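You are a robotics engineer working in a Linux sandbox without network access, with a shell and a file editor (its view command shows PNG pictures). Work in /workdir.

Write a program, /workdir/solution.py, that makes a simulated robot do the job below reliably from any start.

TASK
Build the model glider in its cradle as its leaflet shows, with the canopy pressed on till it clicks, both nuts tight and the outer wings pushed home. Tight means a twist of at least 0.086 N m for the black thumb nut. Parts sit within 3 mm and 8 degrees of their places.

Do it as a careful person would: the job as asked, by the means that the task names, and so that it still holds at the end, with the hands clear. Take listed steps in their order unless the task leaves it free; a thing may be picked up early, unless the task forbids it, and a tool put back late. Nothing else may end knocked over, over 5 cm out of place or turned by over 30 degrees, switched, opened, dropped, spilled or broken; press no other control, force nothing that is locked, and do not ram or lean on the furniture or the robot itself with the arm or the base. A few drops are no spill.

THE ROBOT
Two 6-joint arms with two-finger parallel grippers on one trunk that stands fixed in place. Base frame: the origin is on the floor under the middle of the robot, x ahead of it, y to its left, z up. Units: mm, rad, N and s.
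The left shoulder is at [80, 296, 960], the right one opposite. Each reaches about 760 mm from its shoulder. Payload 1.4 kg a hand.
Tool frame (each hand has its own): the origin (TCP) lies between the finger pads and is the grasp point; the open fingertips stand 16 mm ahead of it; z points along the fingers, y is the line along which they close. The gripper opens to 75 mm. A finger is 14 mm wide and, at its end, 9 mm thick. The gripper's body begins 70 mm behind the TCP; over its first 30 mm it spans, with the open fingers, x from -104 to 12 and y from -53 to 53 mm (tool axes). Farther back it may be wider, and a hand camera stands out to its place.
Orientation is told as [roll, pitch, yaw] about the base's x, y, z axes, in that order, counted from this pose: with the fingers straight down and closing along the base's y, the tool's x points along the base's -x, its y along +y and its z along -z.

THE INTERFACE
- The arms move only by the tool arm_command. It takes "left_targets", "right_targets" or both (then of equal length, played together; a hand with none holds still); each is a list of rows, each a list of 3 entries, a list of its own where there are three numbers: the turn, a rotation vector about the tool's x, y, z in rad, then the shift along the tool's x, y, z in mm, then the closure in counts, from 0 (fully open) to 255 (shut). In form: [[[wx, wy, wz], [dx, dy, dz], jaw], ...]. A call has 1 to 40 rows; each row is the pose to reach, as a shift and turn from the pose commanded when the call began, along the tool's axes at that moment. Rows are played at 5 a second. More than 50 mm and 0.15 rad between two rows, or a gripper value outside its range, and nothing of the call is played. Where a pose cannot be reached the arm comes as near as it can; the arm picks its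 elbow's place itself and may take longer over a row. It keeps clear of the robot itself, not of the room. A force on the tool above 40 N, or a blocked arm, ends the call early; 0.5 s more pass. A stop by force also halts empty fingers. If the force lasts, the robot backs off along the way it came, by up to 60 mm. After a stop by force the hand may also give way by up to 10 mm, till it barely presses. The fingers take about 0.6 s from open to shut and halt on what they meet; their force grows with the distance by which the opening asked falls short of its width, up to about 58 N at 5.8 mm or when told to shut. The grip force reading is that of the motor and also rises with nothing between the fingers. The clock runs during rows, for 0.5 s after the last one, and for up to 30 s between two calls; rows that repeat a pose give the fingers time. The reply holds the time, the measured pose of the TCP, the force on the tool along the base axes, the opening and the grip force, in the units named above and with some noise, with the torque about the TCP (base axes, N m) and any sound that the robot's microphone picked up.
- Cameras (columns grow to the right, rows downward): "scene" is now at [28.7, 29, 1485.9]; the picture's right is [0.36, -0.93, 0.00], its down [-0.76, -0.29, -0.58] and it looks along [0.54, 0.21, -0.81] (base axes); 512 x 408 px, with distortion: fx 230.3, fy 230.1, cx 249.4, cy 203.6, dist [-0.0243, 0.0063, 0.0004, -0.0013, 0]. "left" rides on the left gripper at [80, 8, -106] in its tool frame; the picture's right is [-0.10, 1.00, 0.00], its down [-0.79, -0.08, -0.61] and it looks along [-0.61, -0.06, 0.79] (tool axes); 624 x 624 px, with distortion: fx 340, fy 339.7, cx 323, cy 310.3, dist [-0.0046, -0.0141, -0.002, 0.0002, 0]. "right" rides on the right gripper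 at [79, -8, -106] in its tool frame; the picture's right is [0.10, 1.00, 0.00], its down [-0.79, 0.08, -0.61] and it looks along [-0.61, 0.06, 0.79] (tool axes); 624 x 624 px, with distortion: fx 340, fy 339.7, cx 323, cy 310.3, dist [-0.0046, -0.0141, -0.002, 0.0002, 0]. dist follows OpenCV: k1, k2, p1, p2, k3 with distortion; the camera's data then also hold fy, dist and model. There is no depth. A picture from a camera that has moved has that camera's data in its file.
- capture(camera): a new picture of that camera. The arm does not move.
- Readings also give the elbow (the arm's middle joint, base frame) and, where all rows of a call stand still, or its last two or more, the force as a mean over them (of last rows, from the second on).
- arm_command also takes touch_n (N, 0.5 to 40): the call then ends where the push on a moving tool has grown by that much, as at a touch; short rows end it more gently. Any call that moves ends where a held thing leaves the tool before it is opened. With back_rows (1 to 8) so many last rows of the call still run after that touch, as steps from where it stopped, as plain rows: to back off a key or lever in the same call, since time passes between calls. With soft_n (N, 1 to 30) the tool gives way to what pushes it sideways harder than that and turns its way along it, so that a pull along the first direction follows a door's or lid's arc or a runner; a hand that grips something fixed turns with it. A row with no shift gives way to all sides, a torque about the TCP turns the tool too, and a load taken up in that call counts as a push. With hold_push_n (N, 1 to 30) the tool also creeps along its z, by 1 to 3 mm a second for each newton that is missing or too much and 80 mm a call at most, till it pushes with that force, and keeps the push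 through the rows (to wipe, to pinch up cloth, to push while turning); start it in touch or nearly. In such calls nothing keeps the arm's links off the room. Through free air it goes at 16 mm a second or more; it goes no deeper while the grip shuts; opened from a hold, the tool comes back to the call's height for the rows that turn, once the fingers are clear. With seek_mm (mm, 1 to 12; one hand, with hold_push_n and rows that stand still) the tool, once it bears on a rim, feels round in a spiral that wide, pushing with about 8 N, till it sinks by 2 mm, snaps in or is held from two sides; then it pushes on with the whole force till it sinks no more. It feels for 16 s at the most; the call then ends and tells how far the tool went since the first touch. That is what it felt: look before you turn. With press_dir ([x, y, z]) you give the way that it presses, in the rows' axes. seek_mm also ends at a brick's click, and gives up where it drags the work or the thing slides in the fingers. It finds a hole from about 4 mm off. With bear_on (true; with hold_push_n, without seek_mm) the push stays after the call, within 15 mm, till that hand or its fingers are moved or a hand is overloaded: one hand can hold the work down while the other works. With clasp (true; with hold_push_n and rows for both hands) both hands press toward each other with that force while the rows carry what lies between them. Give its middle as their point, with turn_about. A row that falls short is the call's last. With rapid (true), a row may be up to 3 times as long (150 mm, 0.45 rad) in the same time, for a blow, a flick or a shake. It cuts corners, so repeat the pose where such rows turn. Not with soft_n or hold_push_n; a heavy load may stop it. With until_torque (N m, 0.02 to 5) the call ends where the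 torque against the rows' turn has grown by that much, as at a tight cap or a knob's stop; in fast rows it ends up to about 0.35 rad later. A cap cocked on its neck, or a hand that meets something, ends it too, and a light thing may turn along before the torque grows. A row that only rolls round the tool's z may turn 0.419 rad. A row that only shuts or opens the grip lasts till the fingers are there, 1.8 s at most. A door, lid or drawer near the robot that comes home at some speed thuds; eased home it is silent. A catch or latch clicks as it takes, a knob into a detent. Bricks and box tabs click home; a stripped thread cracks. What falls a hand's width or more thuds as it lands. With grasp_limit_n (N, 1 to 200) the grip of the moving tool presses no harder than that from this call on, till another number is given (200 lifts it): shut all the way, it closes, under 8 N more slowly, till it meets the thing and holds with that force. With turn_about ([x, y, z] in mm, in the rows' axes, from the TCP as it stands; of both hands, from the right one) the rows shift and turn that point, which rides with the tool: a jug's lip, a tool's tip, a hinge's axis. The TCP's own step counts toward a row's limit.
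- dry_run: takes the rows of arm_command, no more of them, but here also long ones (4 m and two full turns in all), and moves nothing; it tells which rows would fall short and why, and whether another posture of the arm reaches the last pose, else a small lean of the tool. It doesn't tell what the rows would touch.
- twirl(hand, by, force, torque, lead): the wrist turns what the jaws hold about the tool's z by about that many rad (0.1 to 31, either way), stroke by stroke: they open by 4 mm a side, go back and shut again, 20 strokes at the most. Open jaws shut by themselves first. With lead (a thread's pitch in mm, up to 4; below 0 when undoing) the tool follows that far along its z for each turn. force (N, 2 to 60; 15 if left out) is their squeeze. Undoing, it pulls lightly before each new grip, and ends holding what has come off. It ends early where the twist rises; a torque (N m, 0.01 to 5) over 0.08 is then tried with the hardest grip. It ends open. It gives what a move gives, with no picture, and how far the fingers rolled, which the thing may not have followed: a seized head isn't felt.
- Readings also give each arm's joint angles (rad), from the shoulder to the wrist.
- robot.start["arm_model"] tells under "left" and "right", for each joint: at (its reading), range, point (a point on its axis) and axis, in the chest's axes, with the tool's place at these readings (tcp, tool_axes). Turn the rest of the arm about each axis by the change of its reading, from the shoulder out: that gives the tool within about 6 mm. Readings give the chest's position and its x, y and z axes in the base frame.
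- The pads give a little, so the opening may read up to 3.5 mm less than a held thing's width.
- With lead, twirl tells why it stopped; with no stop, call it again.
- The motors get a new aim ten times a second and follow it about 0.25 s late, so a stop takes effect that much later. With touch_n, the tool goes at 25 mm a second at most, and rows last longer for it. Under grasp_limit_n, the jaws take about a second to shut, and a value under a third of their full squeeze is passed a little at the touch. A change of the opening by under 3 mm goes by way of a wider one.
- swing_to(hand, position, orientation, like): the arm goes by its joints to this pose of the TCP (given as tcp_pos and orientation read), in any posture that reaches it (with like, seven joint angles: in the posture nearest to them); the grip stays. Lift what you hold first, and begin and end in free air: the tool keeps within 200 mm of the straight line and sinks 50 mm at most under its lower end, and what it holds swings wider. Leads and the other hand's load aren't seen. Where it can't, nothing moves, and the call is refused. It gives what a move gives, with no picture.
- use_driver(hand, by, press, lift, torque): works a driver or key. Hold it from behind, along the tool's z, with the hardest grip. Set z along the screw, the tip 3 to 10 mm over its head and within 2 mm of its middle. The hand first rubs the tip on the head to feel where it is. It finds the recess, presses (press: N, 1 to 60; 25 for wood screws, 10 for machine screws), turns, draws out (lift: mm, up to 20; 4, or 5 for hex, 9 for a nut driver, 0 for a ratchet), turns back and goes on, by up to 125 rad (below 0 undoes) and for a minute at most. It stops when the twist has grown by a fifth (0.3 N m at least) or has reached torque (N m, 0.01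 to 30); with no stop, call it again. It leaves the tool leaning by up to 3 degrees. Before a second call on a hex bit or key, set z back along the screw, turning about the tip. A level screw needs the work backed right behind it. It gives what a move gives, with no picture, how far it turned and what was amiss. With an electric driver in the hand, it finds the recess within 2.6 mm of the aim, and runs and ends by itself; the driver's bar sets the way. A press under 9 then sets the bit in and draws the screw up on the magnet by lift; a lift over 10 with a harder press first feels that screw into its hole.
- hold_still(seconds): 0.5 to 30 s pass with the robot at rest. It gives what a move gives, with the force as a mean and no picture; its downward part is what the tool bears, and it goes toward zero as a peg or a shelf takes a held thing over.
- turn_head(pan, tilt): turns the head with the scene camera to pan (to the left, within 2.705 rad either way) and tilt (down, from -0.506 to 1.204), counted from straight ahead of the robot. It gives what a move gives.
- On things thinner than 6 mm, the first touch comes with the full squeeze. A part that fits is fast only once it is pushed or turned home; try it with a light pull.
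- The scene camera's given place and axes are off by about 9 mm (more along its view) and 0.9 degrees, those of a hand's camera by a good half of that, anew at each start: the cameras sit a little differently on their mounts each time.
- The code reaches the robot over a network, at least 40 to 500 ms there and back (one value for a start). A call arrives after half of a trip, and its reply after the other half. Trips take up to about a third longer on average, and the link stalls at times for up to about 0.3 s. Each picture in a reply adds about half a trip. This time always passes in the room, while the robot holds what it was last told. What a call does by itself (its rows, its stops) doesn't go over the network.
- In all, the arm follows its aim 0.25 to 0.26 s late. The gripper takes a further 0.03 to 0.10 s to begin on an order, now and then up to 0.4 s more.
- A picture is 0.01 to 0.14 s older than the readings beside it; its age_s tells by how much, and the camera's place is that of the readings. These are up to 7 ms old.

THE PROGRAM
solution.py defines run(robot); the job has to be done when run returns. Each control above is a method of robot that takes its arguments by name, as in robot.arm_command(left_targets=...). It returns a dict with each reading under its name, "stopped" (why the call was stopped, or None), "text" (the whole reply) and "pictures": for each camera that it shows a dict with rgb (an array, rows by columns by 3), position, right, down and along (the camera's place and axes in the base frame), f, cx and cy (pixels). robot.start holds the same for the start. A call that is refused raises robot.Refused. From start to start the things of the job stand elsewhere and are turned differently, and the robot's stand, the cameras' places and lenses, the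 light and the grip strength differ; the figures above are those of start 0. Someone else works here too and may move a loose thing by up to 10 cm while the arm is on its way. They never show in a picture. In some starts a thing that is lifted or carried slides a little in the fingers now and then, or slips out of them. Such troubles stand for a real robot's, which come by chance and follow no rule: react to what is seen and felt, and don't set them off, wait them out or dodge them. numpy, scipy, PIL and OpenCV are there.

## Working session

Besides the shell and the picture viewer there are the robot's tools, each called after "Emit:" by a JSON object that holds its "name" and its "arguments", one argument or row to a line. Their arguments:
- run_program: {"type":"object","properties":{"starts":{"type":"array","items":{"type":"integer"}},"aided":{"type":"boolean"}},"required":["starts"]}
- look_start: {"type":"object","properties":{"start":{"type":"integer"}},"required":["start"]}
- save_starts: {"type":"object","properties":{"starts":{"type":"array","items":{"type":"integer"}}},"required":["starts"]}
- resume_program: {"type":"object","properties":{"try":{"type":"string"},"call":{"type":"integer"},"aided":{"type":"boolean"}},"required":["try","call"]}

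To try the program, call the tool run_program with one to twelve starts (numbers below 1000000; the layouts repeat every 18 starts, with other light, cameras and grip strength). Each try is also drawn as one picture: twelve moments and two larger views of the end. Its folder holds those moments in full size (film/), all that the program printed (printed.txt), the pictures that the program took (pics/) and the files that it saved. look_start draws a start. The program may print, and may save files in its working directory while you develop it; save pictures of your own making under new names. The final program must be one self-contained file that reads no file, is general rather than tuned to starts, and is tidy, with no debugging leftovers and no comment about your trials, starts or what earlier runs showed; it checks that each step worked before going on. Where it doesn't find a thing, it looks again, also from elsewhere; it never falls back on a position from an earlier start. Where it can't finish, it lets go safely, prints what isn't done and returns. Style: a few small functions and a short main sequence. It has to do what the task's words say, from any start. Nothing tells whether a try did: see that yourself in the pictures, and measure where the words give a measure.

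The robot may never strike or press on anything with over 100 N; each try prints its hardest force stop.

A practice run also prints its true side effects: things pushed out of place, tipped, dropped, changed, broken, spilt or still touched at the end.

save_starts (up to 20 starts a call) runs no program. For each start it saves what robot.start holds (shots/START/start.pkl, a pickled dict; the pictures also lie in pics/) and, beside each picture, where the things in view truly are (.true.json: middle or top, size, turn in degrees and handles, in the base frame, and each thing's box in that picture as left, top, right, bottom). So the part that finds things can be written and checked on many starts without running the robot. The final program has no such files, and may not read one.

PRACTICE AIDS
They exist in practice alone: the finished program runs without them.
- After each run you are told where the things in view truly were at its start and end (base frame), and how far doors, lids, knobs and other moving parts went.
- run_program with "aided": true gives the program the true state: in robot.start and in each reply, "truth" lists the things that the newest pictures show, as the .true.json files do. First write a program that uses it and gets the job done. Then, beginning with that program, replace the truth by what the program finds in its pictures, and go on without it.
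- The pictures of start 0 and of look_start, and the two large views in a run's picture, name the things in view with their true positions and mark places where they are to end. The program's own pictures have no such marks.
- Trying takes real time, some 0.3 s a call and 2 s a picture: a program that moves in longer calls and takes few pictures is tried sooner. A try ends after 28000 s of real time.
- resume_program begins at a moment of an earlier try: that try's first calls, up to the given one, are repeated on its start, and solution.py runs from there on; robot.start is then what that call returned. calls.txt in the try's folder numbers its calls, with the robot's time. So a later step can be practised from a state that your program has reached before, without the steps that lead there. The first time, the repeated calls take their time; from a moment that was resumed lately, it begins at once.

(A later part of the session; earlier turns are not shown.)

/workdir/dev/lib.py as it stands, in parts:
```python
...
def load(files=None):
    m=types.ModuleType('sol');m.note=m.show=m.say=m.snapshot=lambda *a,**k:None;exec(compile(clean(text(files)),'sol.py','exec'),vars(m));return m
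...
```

```bash
cd /workdir; cat src/45_parts.py src/50_bench.py src/55_plan.py src/60_skills.py
```

```text
# ---------------------------------------------------------------- the parts, how to hold them and where they go

Grip = namedtuple('Grip', 'tool width cost')
ACROSS, ALONG, AROUND = np.radians([0, 180]), np.radians([90, 270]), np.radians(np.arange(0, 360, 15))
LIFT = [(0, 0, height) for height in (0, 15, 45)]


def grips(shape, spots, yaws, leans):
    """Poses of the tool in a part's frame, at all tilts about the line of closing. A spot gives
    the pads' x and y, the height of the fingertips, and a cost. A lean slants the line of closing."""
    found = []
    for (x, y, floor, cost), yaw, lean, tilt in product(spots, yaws, np.radians(leans), np.radians(np.arange(-45, 66, 5))):
        height = floor + 5 * np.cos(tilt) + 6 * abs(np.sin(tilt))
        tool = pose((x, y, height), ry(-lean) @ rz(yaw) @ ry(-tilt) @ DOWN) @ pose((0, 0, -11))
        side, across, depth = apply(inv(tool), shape.probes).T
        held = across[(abs(side) < 6) & (depth < 16) & (depth > -15)]
        found.append(Grip(tool @ pose((0, (held.min() + held.max()) / 2, 0)), np.ptp(held), cost + tilt ** 2 + 2 * lean + 10 * lean ** 2))
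    return found


class Part(Thing):
    """A part of the glider. Its seat is its place on the body that takes it, which it reaches by the way of its entry.
    Turned about the vertical by any of its turns, it looks the same. It rests on its holder, if it has one, at that height."""

    def __init__(self, name, shape, body, seat, spots, yaws=ACROSS, leans=(0,), turns=(0,), holder=None, height=0, entry=LIFT, mouth=(0, 0, 18), squeeze=30):
        super().__init__(name, shape)
        self.grips, self.turns = grips(shape, spots, yaws, leans), [pose(turn=rz(turn)) for turn in turns]
        self.body, self.seat, self.entry, self.mouth, self.squeeze = body, pose(seat), entry, mouth, squeeze
        self.holder, self.rest = holder and Thing(name + "'s holder", holder), pose((0, 0, TABLE + height))

    @property
    def goal(self):
        return (self.body.goal if self.body.parent is None and isinstance(self.body, Part) else self.body.pose) @ self.seat


def glider_parts(cradle):
    """The parts in the order of the leaflet."""
    def by_chord(rear, spans, floors, leans):
        spots = [(rear, side * y, floor, y / 100 + (floor + 3) / 8) for y, side, floor in product(spans, (1, -1), floors)]
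        return dict(spots=spots, yaws=ALONG, leans=leans, height=18)

    fuselage = Part('fuselage', fuselage_shape(), cradle, (4.6, 0, 29.8), [(20, 0, 13, 0), (-5, 0, 13, 0.5), (-25, 0, 13, 1)], holder=trestle_shape(), height=16, mouth=(0, 0, 13), squeeze=200)
    centre = Part('wing centre', centre_shape(), fuselage, (29.5, 0, 45.7), holder=rack_shape(-41, 130, 50, 30), **by_chord(28, (20, 40), (-3,), (0, 6, 12)))
    parts = [fuselage,
             Part('battery', battery_shape(), fuselage, (-34.65, 0, 14.5), [(0, 0, 16.5, 0)], turns=ACROSS),
             Part('weight', weight_shape(), fuselage, (-68.6, 0, 14.5), [(0, 0, 16.5, 0)], AROUND, turns=AROUND),
             Part('canopy', canopy_shape(), fuselage, (-50.2, 0, 29.8), [(8, 0, 2.5, 0)]),
             Part('tailplane', tailplane_shape(), fuselage, (182.25, 0, 31.5), holder=rack_shape(-128, 43, 50, 30), **by_chord(21, (15, 42, 56), (-3, 0.5), (0, 7, 13, 19, 24))),
             centre,
             Part('wing nut', nut_shape(), fuselage, (19.3, 0, 55.7), [(0, 0, 2.5, 0)], AROUND, turns=AROUND),
             Part('tail nut', nut_shape(), fuselage, (175.05, 0, 37.3), [(0, 0, 2.5, 0)], AROUND, turns=AROUND),
             Part('fin', fin_shape(), fuselage, (216.9, 0, 31.5), [(8, 0, 22, 0), (13, 0, 35, 0.2)], holder=stand_shape(), height=20),
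             Part('pod', pod_shape(), fuselage, (74.1, 0, 33.7), [(-1, 0, 42, 0)])]
    for colour, side in (('green', 1), ('red', -1)):
        holder = Shape([('wood', box(-30, 30, side * y0, side * y1, -18, top)) for y0, y1, top in ((13, 133, -12), (19, 27, 0), (119, 127, 0))])
        parts.append(Part(colour + ' wing', wing_shape(colour, side), centre, (0, side * 44.4, 0), [(28, side * y, -4, 0) for y in (50, 70, 90)], ALONG,
                          holder=holder, height=18, entry=[(0, side * out, up) for out, up in ((0, 0), (0, 20), (32, 0), (32, 30))]))
    return {part.name: part for part in parts}


def fixtures(cradle):
    """What the hands keep clear of besides the parts: the leaflet, the other kits on the table, and the robot's trunk."""
    blocks = {'leaflet': apply(pose((227, 0, 0), ry(0.64)), box(0, 60, -135, 255, 0, 340)), 'other kits': box(-130, 300, 480, 800, 0, 55)}
    found = [Thing(name, Shape([('white', block)]), cradle.pose) for name, block in blocks.items()]
    return [*found, Thing('trunk', Shape([('black', box(-200, 115, -380, 380, 600, 1060))]), pose())]
# ---------------------------------------------------------------- the bench: what is where, and ways between

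SURE = 0.62
SIGHT = np.array([-0.22, 0, 0.975])


def gaps(bodies, obstacles, most):
    """How near shapes at poses come to the table and to each obstacle."""
    found = np.full(1 + len(obstacles), float(most))
    for shape, where in bodies:
        found[0] = min(found[0], apply(where, shape.corners)[:, 2].min() - TABLE)
        for k, thing in enumerate(obstacles, 1):
            between = inv(thing.pose) @ where
            if thing.shape.gap(apply(between, shape.middle)[None], shape.radius + most) < shape.radius + most:
                found[k] = min(found[k], thing.shape.gap(apply(between, shape.probes), most), shape.gap(apply(inv(between), thing.shape.probes), most))
    return found


def hand_at(arm, tool, width):
    return [(arm.shape, tool)] + [(finger.shape, tool @ pose((0, side * width / 2, 0))) for side, finger in arm.fingers.items()]


def levelled(where):
    return pose(where[:3, 3], rz(heading(where)))


class Bench:
    """The robot's arms and all that is known to be on the table."""

    def __init__(self, robot):
        self.robot = robot
        self.arms = [Arm(robot, 'left', 1), Arm(robot, 'right', -1)]
        self.cradle = Thing('cradle', cradle_shape())
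        self.parts, self.fixtures = glider_parts(self.cradle), []

    @property
    def things(self):
        holders = [part.holder for part in self.parts.values() if part.holder]
        return [thing for thing in (self.cradle, *self.parts.values(), *holders) if thing.place is not None]

    def obstacles(self, *ignored):
        return [thing for thing in self.things if not any(thing.rides_on(other) for other in ignored)] + self.fixtures

    def clearance(self, arm, joints):
        tool = arm.tool(joints)
        load = [(arm.load.shape, tool @ arm.load.place)] if arm.load else []
        return gaps(hand_at(arm, tool, arm.width) + load, self.obstacles(arm), 25).min()

    def travel(self, arm, end):
        """Takes the arm to these joints by the lowest clear way, with the other arm out of it."""
        for other in self.arms:
            if other is not arm and abs(other.joints - self.parking(other)).max() > 0.1 and not other.load:
                self.travel_alone(other, self.parking(other))
        self.travel_alone(arm, end)

    def travel_alone(self, arm, end):
        wanted, ways = min(self.clearance(arm, arm.joints), self.clearance(arm, end)) - 2, []
        for lift in np.outer((0, 0.08, 0.16, 0.28, 0.45), (0, 1, 0, 0, 0, 0)):
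            corners = [arm.joints - lift, end - lift, end] if lift.any() else [end]
            path = [joints for start, stop in pairwise([arm.joints, *corners]) for joints in arm.steps_to(start, stop, 30)]
            ways.append((min(self.clearance(arm, joints) for joints in path), corners))
            if ways[-1][0] >= wanted:
                break
        clear, corners = max(ways, key=lambda way: way[0])
        if clear < min(wanted, 4):
            raise Trouble(f'no clear way for the {arm.name} arm')
        arm.follow(corners)

    @staticmethod
    def parking(arm):
        return np.array([arm.side * 0.9, 0.0, 1.6, 1.3, 0, 0])

    def views(self, arm, point, distance):
        """Joints at which the camera has the point in the open part of its picture, the plainest views first."""
        azimuth, found = np.arctan2(*(point - arm.shoulder[:3, 3])[1::-1]), []
        for turn, lean, tilt in product(np.radians([0, 40, -40, 80, -80]), np.radians([0, 20, -20, 40, -40]), np.radians(np.arange(-15, 61, 15))):
            tool = pose(point, rz(azimuth + turn) @ rx(lean) @ ry(-tilt) @ DOWN) @ pose(-arm.mount[:3, 3] - distance * SIGHT)
            joints = arm.solve(tool)
            if leeway(joints) > 0.15 and tool[2, 3] > TABLE + 130 and self.clearance(arm, joints) >= 25:
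                found.append((tilt ** 2 + lean ** 2 + 0.2 * turn ** 2, joints))
        return [joints for _, joints in sorted(found, key=lambda view: view[0])]

    def search(self, picture, thing, rest, sigma):
        """Looks for the thing all over a picture. Returns how sure the best find is, and its pose."""
        others, finds = [other for other in self.things if not other.rides_on(thing)], [(0, None)]
        for guess in guesses(picture, thing.shape, rest, others):
            trial = Thing(thing.name, thing.shape, guess)
            for scale in (1, 0.5):
                support = fit([picture], trial, sigma * scale, [trial, *others], pose(trial.middle, rz(heading(guess))))
            shown = picture.shows(apply(trial.pose, thing.shape.skin), others).mean()
            if shown > 0.5 and all(other.shape.gap(trial.middle[None], 3) > 2 for other in others if 'holder' not in other.name):
                finds.append((support, trial.pose))
        return max(finds, key=lambda find: find[0])

    def find_cradle(self):
        shot = self.robot.start['pictures']['scene']
        for pan in (0, 0.4, -0.4, None):
            support, where = self.search(Picture(shot, camera_pose(shot)), self.cradle, pose((0, 0, TABLE)), spread((6, 6, 1), (0.5, 0.5, 3)))
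            if support > 0.7:
                self.cradle.place = pose((*where[:2, 3], TABLE), rz(heading(where)))
                self.fixtures = fixtures(self.cradle)
                return
            if pan is None:
                raise Trouble('the cradle was not found')
            for arm in self.arms:
                self.travel_alone(arm, self.parking(arm))
            self.robot.turn_head(pan=pan, tilt=1.0)
            shot = self.robot.capture(camera='scene')['pictures']['scene']

    def calibrate(self, arm):
        """Looks at the cradle from very different postures, to learn how far the arm's readings are off."""
        home, shots = self.cradle.pose, [self.robot.start['pictures'][arm.name]]
        arm.find_fingers(shots)
        views = self.views(arm, self.cradle.middle, 290)
        visited = [views[0]]
        while len(arm.sightings) < 6:
            if len(visited) > 12:
                raise Trouble(f'the {arm.name} camera does not make out the cradle')
            self.travel(arm, visited[-1])
            picture = arm.look()
            shots.append(picture.shot)
            finds, unsure = [], 0.5 ** len(arm.sightings)
            for guess in [home, *(guesses(picture, self.cradle.shape, pose((0, 0, TABLE)), [], 2) if unsure > 0.3 else [])]:
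                trial = Thing('cradle', self.cradle.shape, guess)
                for sigma in (spread(3 + 9 * unsure, 0.5 + 2 * unsure), spread(2, 0.7)):
                    support = fit([picture], trial, sigma, [trial])
                finds.append((support, trial.pose))
            support, where = max(finds, key=lambda find: find[0])
            show(self, Thing('cradle', self.cradle.shape, where), [picture], home, support)  #dev
            if support > SURE:
                arm.sightings.append((picture.joints, inv(picture.camera) @ where))
                arm.calibrate(home)
            visited.append(max(views, key=lambda view: min(norm((view - old) * (1, 1, 1, 1, 1.5, 0.6)) for old in visited)))
        arm.find_fingers(shots)
        arm.calibrate(home)

    def spot(self, picture, part):
        """Looks for a loose part all over a picture, and notes where it is."""
        support, where = self.search(picture, part, part.rest, spread((4, 4, 1), (0.3, 0.3, 5)))
        if support > 0.45: show(self, Thing(part.name, part.shape, where), [picture], where, support)  #dev
        if support > SURE:
            part.put(where, None)
            if part.holder:
                part.holder.place = where
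        return support > SURE

    def survey(self, wanted):
        """Looks over the table, from one place after another, until the parts are found."""
        for part in wanted:
            part.put(None, None)
        spots = [(80, -170), (80, 140), (60, 330), (60, -300), (0, 0), (190, 280), (190, -200), (-50, 230), (-50, -180)]
        for choice, (x, y) in product((0, 4), spots):
            point = apply(self.cradle.pose, (x, y, 0))
            arm = self.arms[int(point[1] < 0)]
            for view in self.views(arm, point, 330)[choice:choice + 1]:
                self.travel(arm, view)
                picture = arm.look()
                wanted = [part for part in wanted if not self.spot(picture, part)]
            if not wanted:
                return
        raise Trouble('not found: ' + ', '.join(part.name for part in wanted))
# ---------------------------------------------------------------- choosing arm and grip

Plan = namedtuple('Plan', 'cost arm grip goal')
ROOM = 8  # by this much the jaws stand wider than what they are to take


def strain(arm, tools, way):
    """For poses of the tool, a cost for how near the joints come to their limits."""
    least = np.min([leeway(arm.solve_roughly(pose(shift) @ tools)) for shift in way], axis=0)
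    return np.where(least > 0.04, 0.1 / np.maximum(least, 0.04), np.inf)


def crowding(arm, tool, width, way, obstacles):
    """A cost for how near the hand comes to things on its way."""
    nearest = 10
    for shift in way:
        nearest = np.minimum(nearest, gaps(hand_at(arm, pose(shift) @ tool, width + ROOM), obstacles, 10))
        if nearest.min() < 0.8:
            return np.inf
    return ((10 - nearest) ** 2).sum() / 100


def best_plan(arms, part, start, goal, entry, obstacles):
    """The best arm and grip with which the part can be taken at the start and brought to the goal, or None."""
    def room(arm, grip, where, way):
        key = tuple((where @ grip.tool).round(1).flat)
        if key not in known:
            near = [thing for thing in obstacles if thing.shape.gap(apply(inv(thing.pose), (where @ grip.tool)[None, :3, 3]), 220) < 220]
            known[key] = crowding(arm, where @ grip.tool, grip.width, way, [Thing(part.name, part.shape, where), *near])
        return known[key]

    tools, ends = np.array([grip.tool for grip in part.grips]), goal @ np.array(part.turns)
    costs = np.array([strain(arm, start @ tools, LIFT) + strain(arm, ends[:, None] @ tools, entry) for arm in arms]) + [grip.cost for grip in part.grips]
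    known, best = {}, Plan(np.inf, None, None, None)
    for a, e, g in zip(*np.unravel_index(np.argsort(costs, axis=None), costs.shape)):
        arm, grip, cost = arms[a], part.grips[g], costs[a, e, g]
        if cost >= best.cost or (best.arm and len(known) > 100):
            break
        cost += room(arm, grip, start, LIFT)
        if cost < best.cost and cost + room(arm, grip, ends[e], entry) < best.cost:
            best = Plan(cost + room(arm, grip, ends[e], entry), arm, grip, ends[e])
    return best if best.arm else None


def when_due(bench, part):
    """The obstacles as they will stand when it is the part's turn."""
    parts = list(bench.parts.values())
    earlier = [other for other in parts[:parts.index(part)] if other.parent is None]
    return bench.obstacles(part, *earlier) + [Thing(other.name, other.shape, other.goal) for other in earlier]


def stopovers(bench, part):
    """Poses at which the part can be set down, to be taken anew."""
    if part.name == 'fin':
        return [part.holder.pose @ pose(SPARE_SLOT)]
    others, spots = bench.obstacles(part) + when_due(bench, part), []
    for x, y in product(range(-60, 141, 20), range(-260, 381, 20)):
        spot = pose(apply(bench.cradle.pose, (x, y, 0)))
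        room = min(other.shape.distance(apply(inv(other.pose), spot[None, :3, 3] + (0, 0, 10)))[0] for other in others)
        if abs(y) > 100 and room > part.shape.radius + 12:
            spots.append((abs(spot[0, 3] - 400) + abs(spot[1, 3] - 200) / 2 - 3 * min(room, 80), spot))
    chosen = []
    for _, spot in sorted(spots, key=lambda item: item[0]):
        if len(chosen) < 3 and all(separation(spot, other) > 70 for other in chosen):
            chosen.append(spot)
    return [spot @ pose(turn=rz(yaw)) for spot, yaw in product(chosen, np.radians([0, 45, -45, 90, -90]))] if part.holder is None else []


def plan_stopover(bench, part):
    """If the part cannot go to its seat well from where it is: a plan that takes it to a better place."""
    later = when_due(bench, part)
    direct = best_plan(bench.arms, part, part.pose, part.goal, part.entry, later)
    best, least = None, direct.cost - 1.5 if direct else np.inf
    for stopover in stopovers(bench, part):
        if least < 2.3:
            break
        first = best_plan(bench.arms, part, part.pose, stopover, LIFT, bench.obstacles(part))
        second = first and first.cost < least and best_plan(bench.arms, part, stopover, part.goal, part.entry, later)
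        if second and max(first.cost, second.cost) < least:
            best, least = first, max(first.cost, second.cost)
    return best
# ---------------------------------------------------------------- taking and placing

def refit(bench, thing, pictures, sigma, pivot=None):
    """Fits the thing to the pictures, if they bear it out."""
    before = thing.pose
    support = fit(pictures, thing, sigma, bench.things, pivot)
    show(bench, thing, pictures, before, support)  #dev
    if support < 0.45:
        thing.put(before, thing.parent)
    return support >= 0.45


def check_loose(bench, part, pictures, shift, turn):
    """Notes just where a loose part lies, as this arm sees it."""
    part.place = pose((*part.pose[:2, 3], 0), rz(heading(part.pose))) @ part.rest
    if not refit(bench, part, pictures, spread((shift, shift, 1.5), (0.3, 0.3, turn))):
        raise Trouble(f'the {part.name} is not where it was')
    if part.holder and separation(part.holder.pose, part.pose) < 30:
        part.holder.place = part.pose


def check_body(bench, body, pictures, near):
    """Notes just where the cradle or the glider stands, as this arm sees it around a point."""
    if not refit(bench, body, pictures, spread(2, (0.4, 0.3, 0.4)), pose(near, body.pose[:3, :3])):
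        raise Trouble(f'the {body.name} is not where it was')


def check_held(bench, arm, picture):
    """Notes just how the part sits in the fingers."""
    pivot = arm.pose @ pose((0, 0, 10))
    if not refit(bench, arm.load, [picture], spread((1.5, 0.5, 1.0), (0.7, 2, 0.7)), pivot):
        raise Trouble(f'the {arm.load.name} is not in the fingers')
    picture.cover([arm.load])


def glide(arm, goal, stride=8, within=0.5):
    """Goes straight to the goal in short moves, each of which makes up for the last."""
    start = arm.pose
    step = to_step(inv(start) @ goal)
    for share in np.linspace(0, 1, int(norm(step[:3]) / stride) + 2)[1:]:
        arm.line_to(start @ from_step(share * step), 15)
        note('glide', arm, start @ from_step(share * step))  #dev
    arm.settle(goal, within)
    note('settled', arm, goal)  #dev


def take(bench, part, arm, grip):
    """Takes the part from where it lies, and lifts it."""
    if not arm.load:
        arm.open_to(75)
    bench.travel(arm, arm.solve(raised(part.pose @ grip.tool, 50)))
    pictures = [arm.look()]
    check_loose(bench, part, pictures, 4, 4)
    arm.open_to(grip.width + ROOM + 4)
    glide(arm, raised(part.pose @ grip.tool, 18), 15, 1.0)
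    pictures.append(arm.look())
    check_loose(bench, part, pictures, 1.5, 1.5)
    arm.open_to(grip.width + ROOM)
    glide(arm, part.pose @ grip.tool, 6)
    arm.open_to(0, grasp_limit_n=part.squeeze)
    note('shut', arm, part.pose @ grip.tool)  #dev
    if not -4.5 < arm.width - grip.width < 2:
        raise Trouble(f'the fingers missed the {part.name}')
    off_centre = apply(inv(arm.pose), (part.pose @ grip.tool)[:3, 3])[1]
    part.put(pose(-off_centre * arm.pose[:3, 1]) @ part.pose, arm)
    arm.load = part
    glide(arm, raised(arm.pose, 14), 5, 2)
    arm.line_to(raised(arm.pose, 30), 10)
    check_held(bench, arm, arm.look())


def bring(bench, arm, body, seat):
    """Brings the held part to just before its seat on the body."""
    part, pictures = arm.load, []
    root = bench.parts['fuselage'] if body.name == 'wing centre' else body
    mouth = np.array(part.mouth)
    bench.travel(arm, arm.solve(pose(mouth + (0, 0, 35)) @ body.pose @ seat @ inv(part.place)))
    for height in (12, 0):
        pictures.append(arm.look())
        check_held(bench, arm, pictures[-1])
        check_body(bench, root, pictures, (body.pose @ seat)[:3, 3])
        glide(arm, pose(mouth + (0, 0, height)) @ body.pose @ seat @ inv(part.place), 12, 0.4 if height == 0 else 1)


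def let_go(bench, arm, body):
    part = arm.load
    part.put(part.pose, body)
    arm.load = None
    arm.open_to(arm.width + 3 + ROOM, grasp_limit_n=200)
    note('open', arm)  #dev
    glide(arm, raised(arm.pose, 16), 8, 2)
    arm.line_to(raised(arm.pose, 25), 12)
    arm.open_to(75)
```

```bash
cd /workdir; cat dev/build.py dev/harness.py dev/x1.py dev/x_survey.py dev/fits.py dev/lib.py dev/truth.py; cat /tmp/p1.py
```

```text
"""build.py final | build.py EXPERIMENT.py [state.pkl]"""
import sys,re,base64,pickle; sys.path.insert(0,'/workdir/dev')
import lib
t=lib.clean(lib.text())
if sys.argv[1]=='final':
    t=''.join(l for l in t.splitlines(True) if not l.rstrip().endswith('#dev'))
else:
    st=open(sys.argv[2],'rb').read() if len(sys.argv)>2 else None
    t+='\n\n'+open('/workdir/dev/harness.py').read()+'\nSTATE=%r\n'%(st and base64.b64encode(st))+open(sys.argv[1]).read()
    if st: print('resume at call',pickle.loads(st)['call'])
compile(t,'s','exec');open('/workdir/solution.py','w').write(t)
# ---- development harness (appended by dev/build.py)
import pickle, traceback, time, base64
LOG, TEXT, PICS, CALLS = [], [], [], [0]
def fmt(v, n=1): return '[' + ' '.join('%.*f' % (n, x) for x in v) + ']'
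def say(*a, loud=False):
    s = '%d ' % CALLS[0] + ' '.join(map(str, a)); TEXT.append(s)
    if loud: print(s)
def note(tag, arm, goal=None):
    s = ''
    if goal is not None:
        s = 'err %s rot %s' % (fmt(arm.pose[:3, 3] - goal[:3, 3]), fmt(np.degrees(Rotation.from_matrix(arm.pose[:3, :3] @ goal[:3, :3].T).as_rotvec())))
    say(tag, arm.name[0], 'z%.1f' % arm.pose[2, 3], s, 'lag', fmt((forward(arm.aim) - forward(arm.joints))[:3, 3]), 'F', fmt(arm.force, 0), 'w%.1f' % arm.width)
def show(bench, thing, pictures, before, support):
    p = pictures[-1]; now = thing.pose; c = thing.shape.middle
    say('FIT', thing.name, 'q%.2f' % support, 'at', fmt(now[:3, 3]), fmt(np.degrees(Rotation.from_matrix(now[:3, :3]).as_rotvec())), 'moved', fmt(apply(now, c) - apply(before, c)), fmt(np.degrees(Rotation.from_matrix(now[:3, :3] @ before[:3, :3].T).as_rotvec())))
    scene = [t for t in bench.things if t.name != thing.name] + [thing]
    uv = [trace(p, t, scene)[1] for t in scene if t.rides_on(thing)]
    PICS.append(dict(call=p.shot['call'], at=CALLS[0], name=thing.name, uv=np.vstack(uv).astype('f4'), q=support, camera=p.camera, pose=now, before=before, joints=getattr(p, 'joints', None), free=np.packbits(p.free), scene={t.name: t.pose for t in scene}))
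class Recorder:
    def __init__(s, robot): s.r, s.start, s.Refused = robot, robot.start, robot.Refused
    def __getattr__(s, name):
        def call(**kw):
            rep = getattr(s.r, name)(**kw); CALLS[0] += 1
            for p in rep.get('pictures', {}).values(): p['call'] = CALLS[0]
            LOG.append(dict(n=CALLS[0], name=name, kw=kw, rep={k: v for k, v in rep.items() if k not in ('pictures', 'arm_model')}, pics={c: {k: v for k, v in p.items() if k != 'rgb'} for c, p in rep.get('pictures', {}).items()}))
            odd = [l for l in rep['text'].split('\n') if not re.match(r'time|left_|right_|chest|head pan|taken|(left|right) joints allow|truth', l)]
            if odd or rep.get('stopped'): say('  >>', name, rep.get('stopped'), '|', ' '.join(odd)[:400])
            return rep
        return call
def snapshot(bench, tag):
    things = {t.name: (t.place, t.parent.name if t.parent else None) for t in bench.things}
    arms = {a.name: {k: v for k, v in vars(a).items() if isinstance(v, (np.ndarray, int, float)) or k == 'sightings'} for a in bench.arms}
    pickle.dump(dict(things=things, arms=arms, call=CALLS[0]), open('state_%s.pkl' % tag.replace(' ', '_'), 'wb')); say('STATE', tag, 't=%.0f cpu=%.0f' % (time.time() - T0, time.process_time()), loud=True)
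def restore(robot, state):
    start = robot.start
    robot.start = dict(BLANK); bench = Bench(robot); robot.start = start
    every = {t.name: t for t in [bench.cradle, *bench.arms, *bench.parts.values(), *[p.holder for p in bench.parts.values() if p.holder]]}
    for a in bench.arms:
        vars(a).update(state['arms'][a.name])
        for side, finger in a.fingers.items(): finger.place = pose((0, side * a.width / 2, 0))
    for n, (place, parent) in state['things'].items():
        every[n].place, every[n].parent = place, every.get(parent)
        if parent in ('left', 'right'): every[parent].load = every[n]
    bench.fixtures = fixtures(bench.cradle); CALLS[0] = state['call']
    return bench
BLANK = {h + k: v for h in ('left', 'right') for k, v in (('_orientation', [0, 0, 0]), ('_tcp_pos', [350, 0, 980]), ('_width', 75), ('_wrist_force', [0, 0, 0]))}
BLANK['pictures'] = {h: dict(position=[0, 0, 0], right=[1, 0, 0], down=[0, 1, 0], along=[0, 0, 1]) for h in ('left', 'right')}
def run(robot):
    global T0
    T0 = time.time(); robot = Recorder(robot)
    for p in robot.start.get('pictures', {}).values(): p['call'] = 0
    try:
        experiment(restore(robot, pickle.loads(base64.b64decode(STATE))) if STATE else Bench(robot))
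    except Exception:
        say(traceback.format_exc()[-900:], loud=True)
    finally:
        open('notes.txt', 'w').write('\n'.join(TEXT) + '\n'); pickle.dump(dict(log=LOG, fits=PICS), open('log.pkl', 'wb'))
def lower(arm, goal, extra):
    start = arm.pose; lag0 = (forward(arm.aim) - forward(arm.joints))[2, 3]
    goal = raised(goal, -extra); step = to_step(inv(start) @ goal)
    for share in np.linspace(0, 1, int(norm(step[:3]) / 2) + 2)[1:]:
        arm.line_to(start @ from_step(share * step), 15)
        note('lower', arm, start @ from_step(share * step))
        if (forward(arm.aim) - forward(arm.joints))[2, 3] < lag0 - 6: break
    say('short by %.1f' % (arm.pose[2, 3] - goal[2, 3] - extra), loud=True)
def experiment(bench):
    for name in ('fuselage', 'battery', 'weight', 'canopy'):
        part = bench.parts[name]
        plan = best_plan(bench.arms, part, part.pose, part.goal, part.entry, bench.obstacles(part)); arm = plan.arm
        say('PLAN', name, arm.name, plan.cost, loud=True)
        seat = inv(part.body.pose) @ plan.goal
        take(bench, part, arm, plan.grip)
        bring(bench, arm, part.body, seat)
        snapshot(bench, 'over ' + name)
        lower(arm, part.body.pose @ seat @ inv(part.place), 6)
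        arm.look()
        let_go(bench, arm, part.body)
        p = arm.look()
        if name != 'fuselage': check_body(bench, bench.parts['fuselage'], [p], part.pose[:3, 3])
        refit(bench, part, [p], spread((2, 2, 4), 2))
        say('rel', fmt(to_step(part.place) * [1, 1, 1, 57, 57, 57]), loud=True)
        snapshot(bench, name)
def experiment(bench):
    bench.find_cradle()
    for arm in bench.arms: arm.renew_aim()
    for arm in bench.arms:
        bench.calibrate(arm); say(arm.name, 'mount', fmt(to_step(inv(arm.rated_mount) @ arm.mount) * [1,1,1,57,57,57]), 'errors', fmt(arm.errors[:3]), fmt(arm.errors[3:17] * 1000), fmt(arm.errors[17:] * [1,1,1,57,57,57]))
        for j, s in arm.sightings: say('  res', fmt(to_step(inv(bench.cradle.pose) @ arm.tool(j) @ arm.mount @ s) * [1,1,1,57,57,57], 2))
    snapshot(bench, 'calibrated')
    bench.survey(list(bench.parts.values()))
    snapshot(bench, 'surveyed')
"""fits.py RUN FROM TO [name] [size]: overlays of the fits made in a run"""
import sys,pickle,glob,cv2,numpy as np
sys.path.insert(0,'/workdir/dev')
from geo import save
run=glob.glob('/workdir/runs/'+sys.argv[1]+'*')[0];F=pickle.load(open(run+'/log.pkl','rb'))['fits'];a,b=int(sys.argv[2]),int(sys.argv[3])
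name=sys.argv[4] if len(sys.argv)>4 else '';size=int(sys.argv[5]) if len(sys.argv)>5 else 400;ims=[]
P={int(f.split('/')[-1].split('_')[0]):f for f in glob.glob(run+'/pics/*.png')}
LOG=pickle.load(open(run+'/log.pkl','rb'))['log'];order=[l['n'] for l in LOG if l['pics']];files=[P[k] for k in sorted(P) if k>0][-len(order):];FILE=dict(zip(order,files))
for f in F:
    if a<=f['at']<=b and name in f['name']:
        im=cv2.imread(FILE[f['call']])[...,::-1];uv=f['uv'] if len(f['uv']) else np.array([[0,0],[623,623.]])
        c=(uv.min(0)+uv.max(0))/2;s=size/(np.ptp(uv,axis=0).max()+40);M=np.array([[-s,0,size/2+s*c[0]],[0,-s,size/2+s*c[1]]])
        im=cv2.warpAffine(im,M,(size,size),flags=cv2.INTER_CUBIC)
        for u in np.rint(uv@M[:,:2].T+M[:,2]).astype(int): im[u[1],u[0]]=(255,0,255);im[u[1]-1,u[0]]=(255,255,255)
        cv2.putText(im,'%d %s %.2f'%(f['at'],f['name'],f['q']),(3,14),0,.5,(255,255,0));ims.append(im)
save(ims[:16],'/tmp/m1.png',min(len(ims),1600//size))
"""loads src/*.py into one namespace; ~numbers in the models are parameters"""
import glob,re,numpy as np,types
def text(files=None):
    return '\n\n'.join(open(f).read() for f in sorted(glob.glob('/workdir/src/*.py')) if files is None or int(f.split('/')[-1][:2])<=files).replace('~~','@@')
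def clean(t): return re.sub(r'~(-?\d)',r'\1',t)
def load(files=None):
    m=types.ModuleType('sol');m.note=m.show=m.say=m.snapshot=lambda *a,**k:None;exec(compile(clean(text(files)),'sol.py','exec'),vars(m));return m
def shot(d):
    import cv2
    K=d['K'];return dict(rgb=cv2.imread(d['file'])[...,::-1].copy(),f=K[0,0],fy=K[1,1],cx=K[0,2],cy=K[1,2],dist=d['dist'])
def overlay(L,p,things,scene,scale=3,crop=None,pad=10,flip=True):
    import cv2
    im=cv2.resize(p.rgb.astype('u1'),None,fx=scale,fy=scale,interpolation=cv2.INTER_CUBIC);U=[np.zeros((0,2))]
    for t in things:
        uv=L.trace(p,t,scene)[1];U.append(uv)
        for u in np.rint((uv+.5)*scale-.5).astype(int): im[u[1],u[0]]=(255,0,255);im[u[1]-1,u[0]]=(255,255,255)
    U=np.vstack(U)
    if crop is None: crop=[*np.clip(U.min(0)-pad,0,600),*np.clip(U.max(0)+pad,20,624)] if len(U) else [0,0,624,624]
    im=im[int(crop[1]*scale):int(crop[3]*scale),int(crop[0]*scale):int(crop[2]*scale)]
    return im[::-1,::-1].copy() if flip else im
"""true poses (my part frames) from truth lists"""
import json,numpy as np
from kin import *
from scipy.spatial.transform import Rotation as Rot
NAMES={'white fuselage':('fuselage',(-58.0,0,0),9),'brass nose weight':('weight',(0,0,0),0),'yellow flight battery':('battery',(0,0,0),0),'white wing centre':('centre',(0,0,0),0),'orange tailplane':('tailplane',(0,0,0),0),
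'grey motor pod':('pod',(-3.6,0,0),0),'blue fin':('fin',(-8.8,0,0),11),'red outer wing':('red',(0,85,0),0),'green outer wing':('green',(0,-85,0),0),'blue canopy':('canopy',(0,0,0),0),'black thumb nut':('nut',(0,0,0),0)}
def convert(things):
    out={}
    for t in things:
        a=rz(np.radians(t['yaw']+90));c=t['centre']
        if t['name'] in NAMES:
            n,off,dz=NAMES[t['name']]
            if n in out: n+='2'
            out[n]=pose([c[0],c[1],t['foot_top_z'][0]+dz],a)@pose(off)
        else: out[t['name']]=pose([c[0],c[1],t['foot_top_z'][0]],a)
    return out
def things(s): return json.load(open(f'/workdir/shots/{s}/pics/000_scene.true.json'))['things']
def layout(s): return convert(things(s))
import sys,time,pickle; sys.path.insert(0,'/workdir/dev')
import lib,truth,numpy as np,types
L=lib.load(55);CR=pickle.load(open('/tmp/cr.pkl','rb'))
MAP={'fuselage':'fuselage','battery':'battery','weight':'weight','canopy':'canopy','tailplane':'tailplane','wing centre':'centre','wing nut':'nut','tail nut':'nut2','fin':'fin','pod':'pod','green wing':'green','red wing':'red'}
def bench(s):
    B=L.Bench(types.SimpleNamespace(start=pickle.load(open(f'/workdir/shots/{s}/start.pkl','rb'))));T=truth.layout(s)
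    c=CR[s][:2,3];B.cradle.place=L.pose([round((c[0]-6)/50)*50+4,round((c[1]+65)/50)*50-65,740]);B.fixtures=L.fixtures(B.cradle)
    for k,v in MAP.items():
        p=B.parts[k];p.place=T[v].copy();p.place[2,3]=p.rest[2,3]
        if p.holder: p.holder.place=p.place
    return B
def desc(P,part):
    if not P: return 'NONE'
    T=P.goal@P.grip.tool;G=P.grip.tool;lean=np.arcsin(abs(G[2,1]))
    return '%s%.1f t%.0f'%(P.arm.name[0],P.cost,np.degrees(np.arcsin(-G[2,0]/np.cos(lean))))+(' @%.0f l%.0f'%(L.apply(G,[0,0,11])[1],np.degrees(lean)) if part.name in('tailplane','wing centre') else '')
if __name__=='__main__':
  for s in eval(sys.argv[1]):
    B=bench(s);o=[];t0=time.time()
    for k,p in B.parts.items():
        P=L.plan_stopover(B,p)
        if P: o.append('*%s>(%d,%d,%d) %s'%(k[:6],*P.goal[:2,3],np.degrees(L.heading(P.goal)),desc(P,p)));p.place=P.goal
    t1=time.time()
    for k,p in B.parts.items():
        P=L.best_plan(B.arms,p,p.pose,p.goal,p.entry,B.obstacles(p))
        if not P or P.cost>2.8 or k in('tailplane',): o.append(k[:6]+':'+desc(P,p))
        p.put(p.goal,p.body)
    print(s,'%.0f+%.0fs'%(t1-t0,time.time()-t1),' | '.join(o),flush=True)
```

View /workdir/start0/pics/000_scene.png

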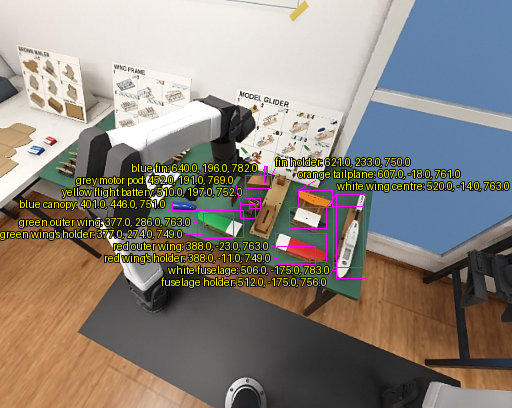

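```bash
cd /workdir; ls runs/011_start14 runs/011_start14/film | head -50; head -5 runs/011_start14/calls.txt | cut -c1-200; tail -3 runs/011_start14/calls.txt | cut -c1-200; python3 - <<E
import json
t=json.load(open('shots/14/pics/000_scene.true.json'))
for x in t['things']: print({k:v for k,v in x.items() if k!='box'})
print([k for k in t])
E
```

```text
runs/011_start14:
calls.txt
film
film.png
log.pkl
notes.txt
pics
printed.txt
solution.py
state_battery.pkl
state_canopy.pkl
state_fuselage.pkl
state_over_battery.pkl
state_over_canopy.pkl
state_over_fuselage.pkl
state_over_weight.pkl
state_weight.pkl

runs/011_start14/film:
00_0s.png
01_19s.png
02_53s.png
03_70s.png
04_90s.png
05_146s.png
06_185s.png
07_235s.png
08_282s.png
09_331s.png
10_418s.png
11_469s.png
1 4.3 s swing_to
2 5.1 s swing_to
3 9.1 s arm_command
4 13.4 s arm_command
5 13.4 s capture
287 467.2 s arm_command
288 468.4 s arm_command
289 468.6 s capture
{'name': 'white fuselage', 'centre': [434.0, -367.0, 783.0], 'size': [36.0, 349.0, 73.0], 'yaw': -85.0, 'tilt': 0, 'foot_top_z': [747.0, 820.0]}
{'name': 'brass nose weight', 'centre': [412.0, -18.0, 752.0], 'size': [14.0, 14.0, 24.0], 'yaw': 35.0, 'tilt': 0, 'foot_top_z': [740.0, 764.0]}
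{'name': 'yellow flight battery', 'centre': [278.0, 230.0, 752.0], 'size': [18.0, 40.0, 24.0], 'yaw': 5.0, 'tilt': 0, 'foot_top_z': [740.0, 764.0]}
{'name': 'white wing centre', 'centre': [380.0, -193.0, 763.0], 'size': [141.0, 56.0, 10.0], 'yaw': -105.0, 'tilt': 0, 'foot_top_z': [758.0, 768.0]}
{'name': 'orange tailplane', 'centre': [464.0, -216.0, 761.0], 'size': [132.0, 42.0, 6.0], 'yaw': -105.0, 'tilt': 0, 'foot_top_z': [758.0, 764.0]}
{'name': 'grey motor pod', 'centre': [410.0, 271.0, 769.0], 'size': [60.0, 51.0, 58.0], 'yaw': 176.0, 'tilt': 0, 'foot_top_z': [740.0, 798.0]}
{'name': 'blue fin', 'centre': [496.0, 38.0, 782.0], 'size': [6.0, 42.0, 67.0], 'yaw': -84.0, 'tilt': 0, 'foot_top_z': [749.0, 816.0]}
{'name': 'red outer wing', 'centre': [257.0, -231.0, 763.0], 'size': [170.0, 56.0, 10.0], 'yaw': -86.0, 'tilt': 0, 'foot_top_z': [758.0, 768.0]}
{'name': 'green outer wing', 'centre': [263.0, 89.0, 763.0], 'size': [170.0, 56.0, 10.0], 'yaw': -81.0, 'tilt': 0, 'foot_top_z': [758.0, 768.0]}
{'name': 'blue canopy', 'centre': [359.0, 57.0, 751.0], 'size': [34.0, 92.0, 22.0], 'yaw': -16.0, 'tilt': 0, 'foot_top_z': [740.0, 762.0]}
{'name': 'black thumb nut', 'centre': [357.0, 161.0, 745.0], 'size': [18.0, 17.0, 11.0], 'yaw': -165.0, 'tilt': 0, 'foot_top_z': [740.0, 751.0]}
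{'name': 'black thumb nut', 'centre': [546.0, 84.0, 745.0], 'size': [18.0, 17.0, 11.0], 'yaw': 158.0, 'tilt': 0, 'foot_top_z': [740.0, 751.0]}
{'name': "red wing's holder", 'centre': [257.0, -219.0, 749.0], 'size': [120.0, 60.0, 18.0], 'yaw': -86.0, 'tilt': 0, 'foot_top_z': [740.0, 758.0]}
{'name': 'tailplane holder', 'centre': [423.0, -205.0, 749.0], 'size': [100.0, 170.0, 18.0], 'yaw': -105.0, 'tilt': 0, 'foot_top_z': [740.0, 758.0]}
{'name': 'wing jig', 'centre': [339.0, 530.0, 763.0], 'size': [374.0, 192.0, 47.0], 'yaw': -90.0, 'tilt': 0, 'foot_top_z': [740.0, 787.0]}
{'name': 'fuselage holder', 'centre': [440.0, -367.0, 756.0], 'size': [52.0, 250.0, 32.0], 'yaw': -85.0, 'tilt': 0, 'foot_top_z': [740.0, 772.0]}
['time_s', 'things']
```

```bash
cd /workdir; awk '$1>=88 && $1<=106' runs/011_start14/notes.txt | cut -c1-150; echo; awk '$1>=262' runs/011_start14/notes.txt | cut -c1-150; python3 /tmp/p1.py "[14]"
```

```text
88  s r z811.3 err [-0.8 0.7 -0.4] rot [-0.2 0.2 0.1] lag [2.8 1.1 3.0] F [1 0 -2] w34.8
89  s r z811.8 err [0.6 -0.4 0.2] rot [0.0 -0.0 -0.1] lag [2.1 1.5 2.8] F [0 0 -0] w34.8
90  s r z811.7 err [0.5 -0.1 0.1] rot [0.0 -0.0 -0.1] lag [1.6 1.6 2.7] F [-0 1 -1] w34.8
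91  s r z811.2 err [-0.9 -0.0 -0.5] rot [-0.0 0.2 -0.1] lag [2.4 1.6 3.2] F [-0 -0 -1] w34.8
91 settled r z811.2 err [-0.9 -0.0 -0.5] rot [-0.0 0.2 -0.1] lag [2.4 1.6 3.2] F [-0 -0 -1] w34.8
91 STATE over fuselage t=44 cpu=5
92 lower r z811.0 err [0.4 0.3 1.6] rot [0.1 -0.1 0.0] lag [2.0 1.3 1.6] F [0 -0 -0] w34.8
93 lower r z809.7 err [0.6 -0.0 2.2] rot [0.3 -0.3 0.0] lag [1.3 1.3 -0.7] F [0 0 -0] w34.8
94 lower r z805.1 err [-1.2 0.2 -0.5] rot [-0.2 0.1 0.3] lag [2.5 1.0 -0.2] F [-1 -2 0] w34.8
95 lower r z802.4 err [-0.3 -0.6 -1.3] rot [-0.0 0.2 -0.0] lag [2.7 1.6 1.2] F [-2 -1 -1] w34.8
96 lower r z802.5 err [-0.1 -0.3 0.6] rot [-0.1 0.2 -0.0] lag [2.7 1.9 0.6] F [1 -1 -0] w34.8
97 lower r z800.1 err [0.3 -0.1 0.0] rot [0.2 0.1 -0.1] lag [2.4 2.0 0.6] F [2 2 1] w34.8
98 lower r z799.8 err [-0.6 0.7 1.6] rot [0.1 0.1 0.1] lag [3.0 1.3 -0.9] F [-1 -2 1] w34.8
99 lower r z799.8 err [-0.5 0.4 3.4] rot [0.1 0.0 0.1] lag [3.5 0.8 -4.3] F [0 0 4] w34.8
99 short by 1.1
101 open r z798.8  lag [0.9 -0.9 -3.5] F [1 0 1] w45.9
102 glide r z799.3 err [-2.0 -1.1 -7.5] rot [-0.3 0.4 0.0] lag [2.9 0.2 4.1] F [-1 -1 -1] w45.9
103 glide r z815.0 err [-0.0 0.4 0.3] rot [-0.3 0.4 0.1] lag [2.8 -0.4 4.0] F [-1 -0 -2] w45.9
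103 settled r z815.0 err [-0.0 0.4 0.3] rot [-0.3 0.4 0.1] lag [2.8 -0.4 4.0] F [-1 -0 -2] w45.9
106 FIT fuselage q0.84 at [371.4 -60.4 770.2] [-0.2 0.1 0.4] moved [0.7 -0.3 -0.5] [-0.8 0.2 -0.2]
106 rel [4.8 0.1 31.1 -0.7 0.2 -0.2]
106 STATE fuselage t=56 cpu=6
106 PLAN battery left 1.8476003345791518

262  s r z850.9 err [0.2 0.0 -0.8] rot [-0.1 -0.1 0.1] lag [-0.6 0.0 -1.8] F [-0 -1 1] w33.1
262 settled r z850.9 err [0.2 0.0 -0.8] rot [-0.1 -0.1 0.1] lag [-0.6 0.0 -1.8] F [-0 -1 1] w33.1
263 FIT canopy q0.56 at [318.6 -60.8 833.1] [-0.0 1.3 0.8] moved [-0.3 0.1 0.7] [0.0 0.6 0.2]
263 FIT fuselage q0.67 at [368.2 -60.9 772.6] [-0.1 0.8 0.4] moved [-0.5 0.2 0.1] [-0.1 0.0 -0.0]
264 glide r z839.8 err [-0.4 -1.0 0.5] rot [0.1 0.3 -0.0] lag [-0.2 0.6 -2.6] F [2 2 0] w33.1
265  s r z838.0 err [-1.2 -0.5 -1.2] rot [0.0 0.5 0.1] lag [0.9 1.1 -1.3] F [-1 0 1] w33.1
266  s r z838.0 err [-0.7 -0.4 -1.3] rot [-0.3 0.2 -0.1] lag [1.6 1.5 0.0] F [0 -1 0] w33.1
267  s r z838.5 err [1.1 0.5 -0.8] rot [0.1 -0.1 -0.1] lag [0.4 0.9 0.8] F [-1 -1 -0] w33.1
268  s r z838.5 err [0.7 0.6 -0.7] rot [-0.0 -0.1 -0.2] lag [-0.3 0.3 1.5] F [1 0 0] w33.1
269  s r z839.0 err [-0.4 -0.7 -0.3] rot [-0.1 0.2 0.0] lag [0.0 1.0 1.8] F [-1 -0 1] w33.1
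270  s r z839.1 err [-0.4 -0.6 -0.2] rot [-0.0 0.0 0.1] lag [0.4 1.5 2.1] F [0 0 -1] w33.1
270 settled r z839.1 err [-0.4 -0.6 -0.2] rot [-0.0 0.0 0.1] lag [0.4 1.5 2.1] F [0 0 -1] w33.1
270 STATE over canopy t=224 cpu=17
271 lower r z838.8 err [-0.0 0.1 1.8] rot [0.1 -0.0 0.0] lag [0.4 1.4 0.3] F [0 -0 0] w33.1
272 lower r z837.7 err [1.7 1.6 2.6] rot [0.2 -0.5 -0.0] lag [-1.3 -0.2 -2.5] F [-1 1 -0] w33.1
273 lower r z833.6 err [-0.4 -0.1 0.5] rot [0.0 -0.2 -0.1] lag [-1.0 -0.2 -3.0] F [0 0 0] w33.1
274 lower r z830.2 err [-1.2 -0.6 -1.0] rot [-0.1 -0.1 0.0] lag [0.2 0.4 -2.0] F [-0 0 -1] w33.1
275 lower r z829.0 err [-0.2 -0.4 -0.1] rot [-0.1 -0.2 -0.0] lag [0.4 0.7 -2.0] F [-0 0 0] w33.1
276 lower r z825.9 err [-0.4 -0.7 -1.2] rot [-0.1 0.4 0.2] lag [0.8 1.4 -0.7] F [-1 -1 2] w33.1
277 lower r z824.8 err [-0.1 0.0 -0.3] rot [-0.2 0.4 0.2] lag [0.8 1.4 -0.3] F [-0 1 0] w33.1
278 lower r z824.4 err [1.5 1.6 1.2] rot [0.2 -0.1 -0.1] lag [-0.7 -0.2 -1.5] F [1 0 1] w33.1
279 lower r z819.9 err [-1.1 -0.6 -1.4] rot [0.1 -0.1 -0.0] lag [0.3 0.4 -0.2] F [-0 2 0] w33.1
280 lower r z819.6 err [-0.9 -1.0 0.4] rot [0.1 0.1 -0.1] lag [1.2 1.4 -0.5] F [-1 -2 -0] w33.1
281 lower r z817.7 err [1.8 0.7 0.5] rot [-0.2 -0.0 -0.0] lag [-0.7 0.7 -1.0] F [-1 -1 -0] w33.1
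282   >> arm_command None | heard: snap
282 lower r z816.6 err [1.2 1.6 1.3] rot [-0.0 -0.3 -0.0] lag [-1.8 -1.0 -2.4] F [-0 1 3] w33.1
282 short by -4.7
284 open r z814.2  lag [0.3 0.7 0.1] F [-0 -1 0] w44.5
285 glide r z819.7 err [-1.4 -0.9 -2.5] rot [-0.3 0.3 0.0] lag [1.6 1.5 2.7] F [1 0 -1] w44.5
286 glide r z829.8 err [1.5 -0.0 -0.4] rot [-0.1 0.2 -0.1] lag [-0.0 1.5 3.2] F [1 1 -1] w44.5
286 settled r z829.8 err [1.5 -0.0 -0.4] rot [-0.1 0.2 -0.1] lag [-0.0 1.5 3.2] F [1 1 -1] w44.5
289 FIT fuselage q0.69 at [367.9 -59.9 772.3] [-0.0 0.8 0.7] moved [-0.4 1.3 -0.3] [0.1 -0.0 0.3]
289 FIT canopy q0.80 at [319.4 -59.7 798.2] [-0.1 0.2 -0.0] moved [-0.1 -0.9 -0.3] [-0.1 -0.3 -0.7]
289 rel [-48.8 0.8 25.2 -0.1 -0.5 -0.7]
289 STATE canopy t=240 cpu=18
14 22+15s tailpl:r2.1 t-15 @-56 l0 | wing c:r2.9 t20 @40 l0
```

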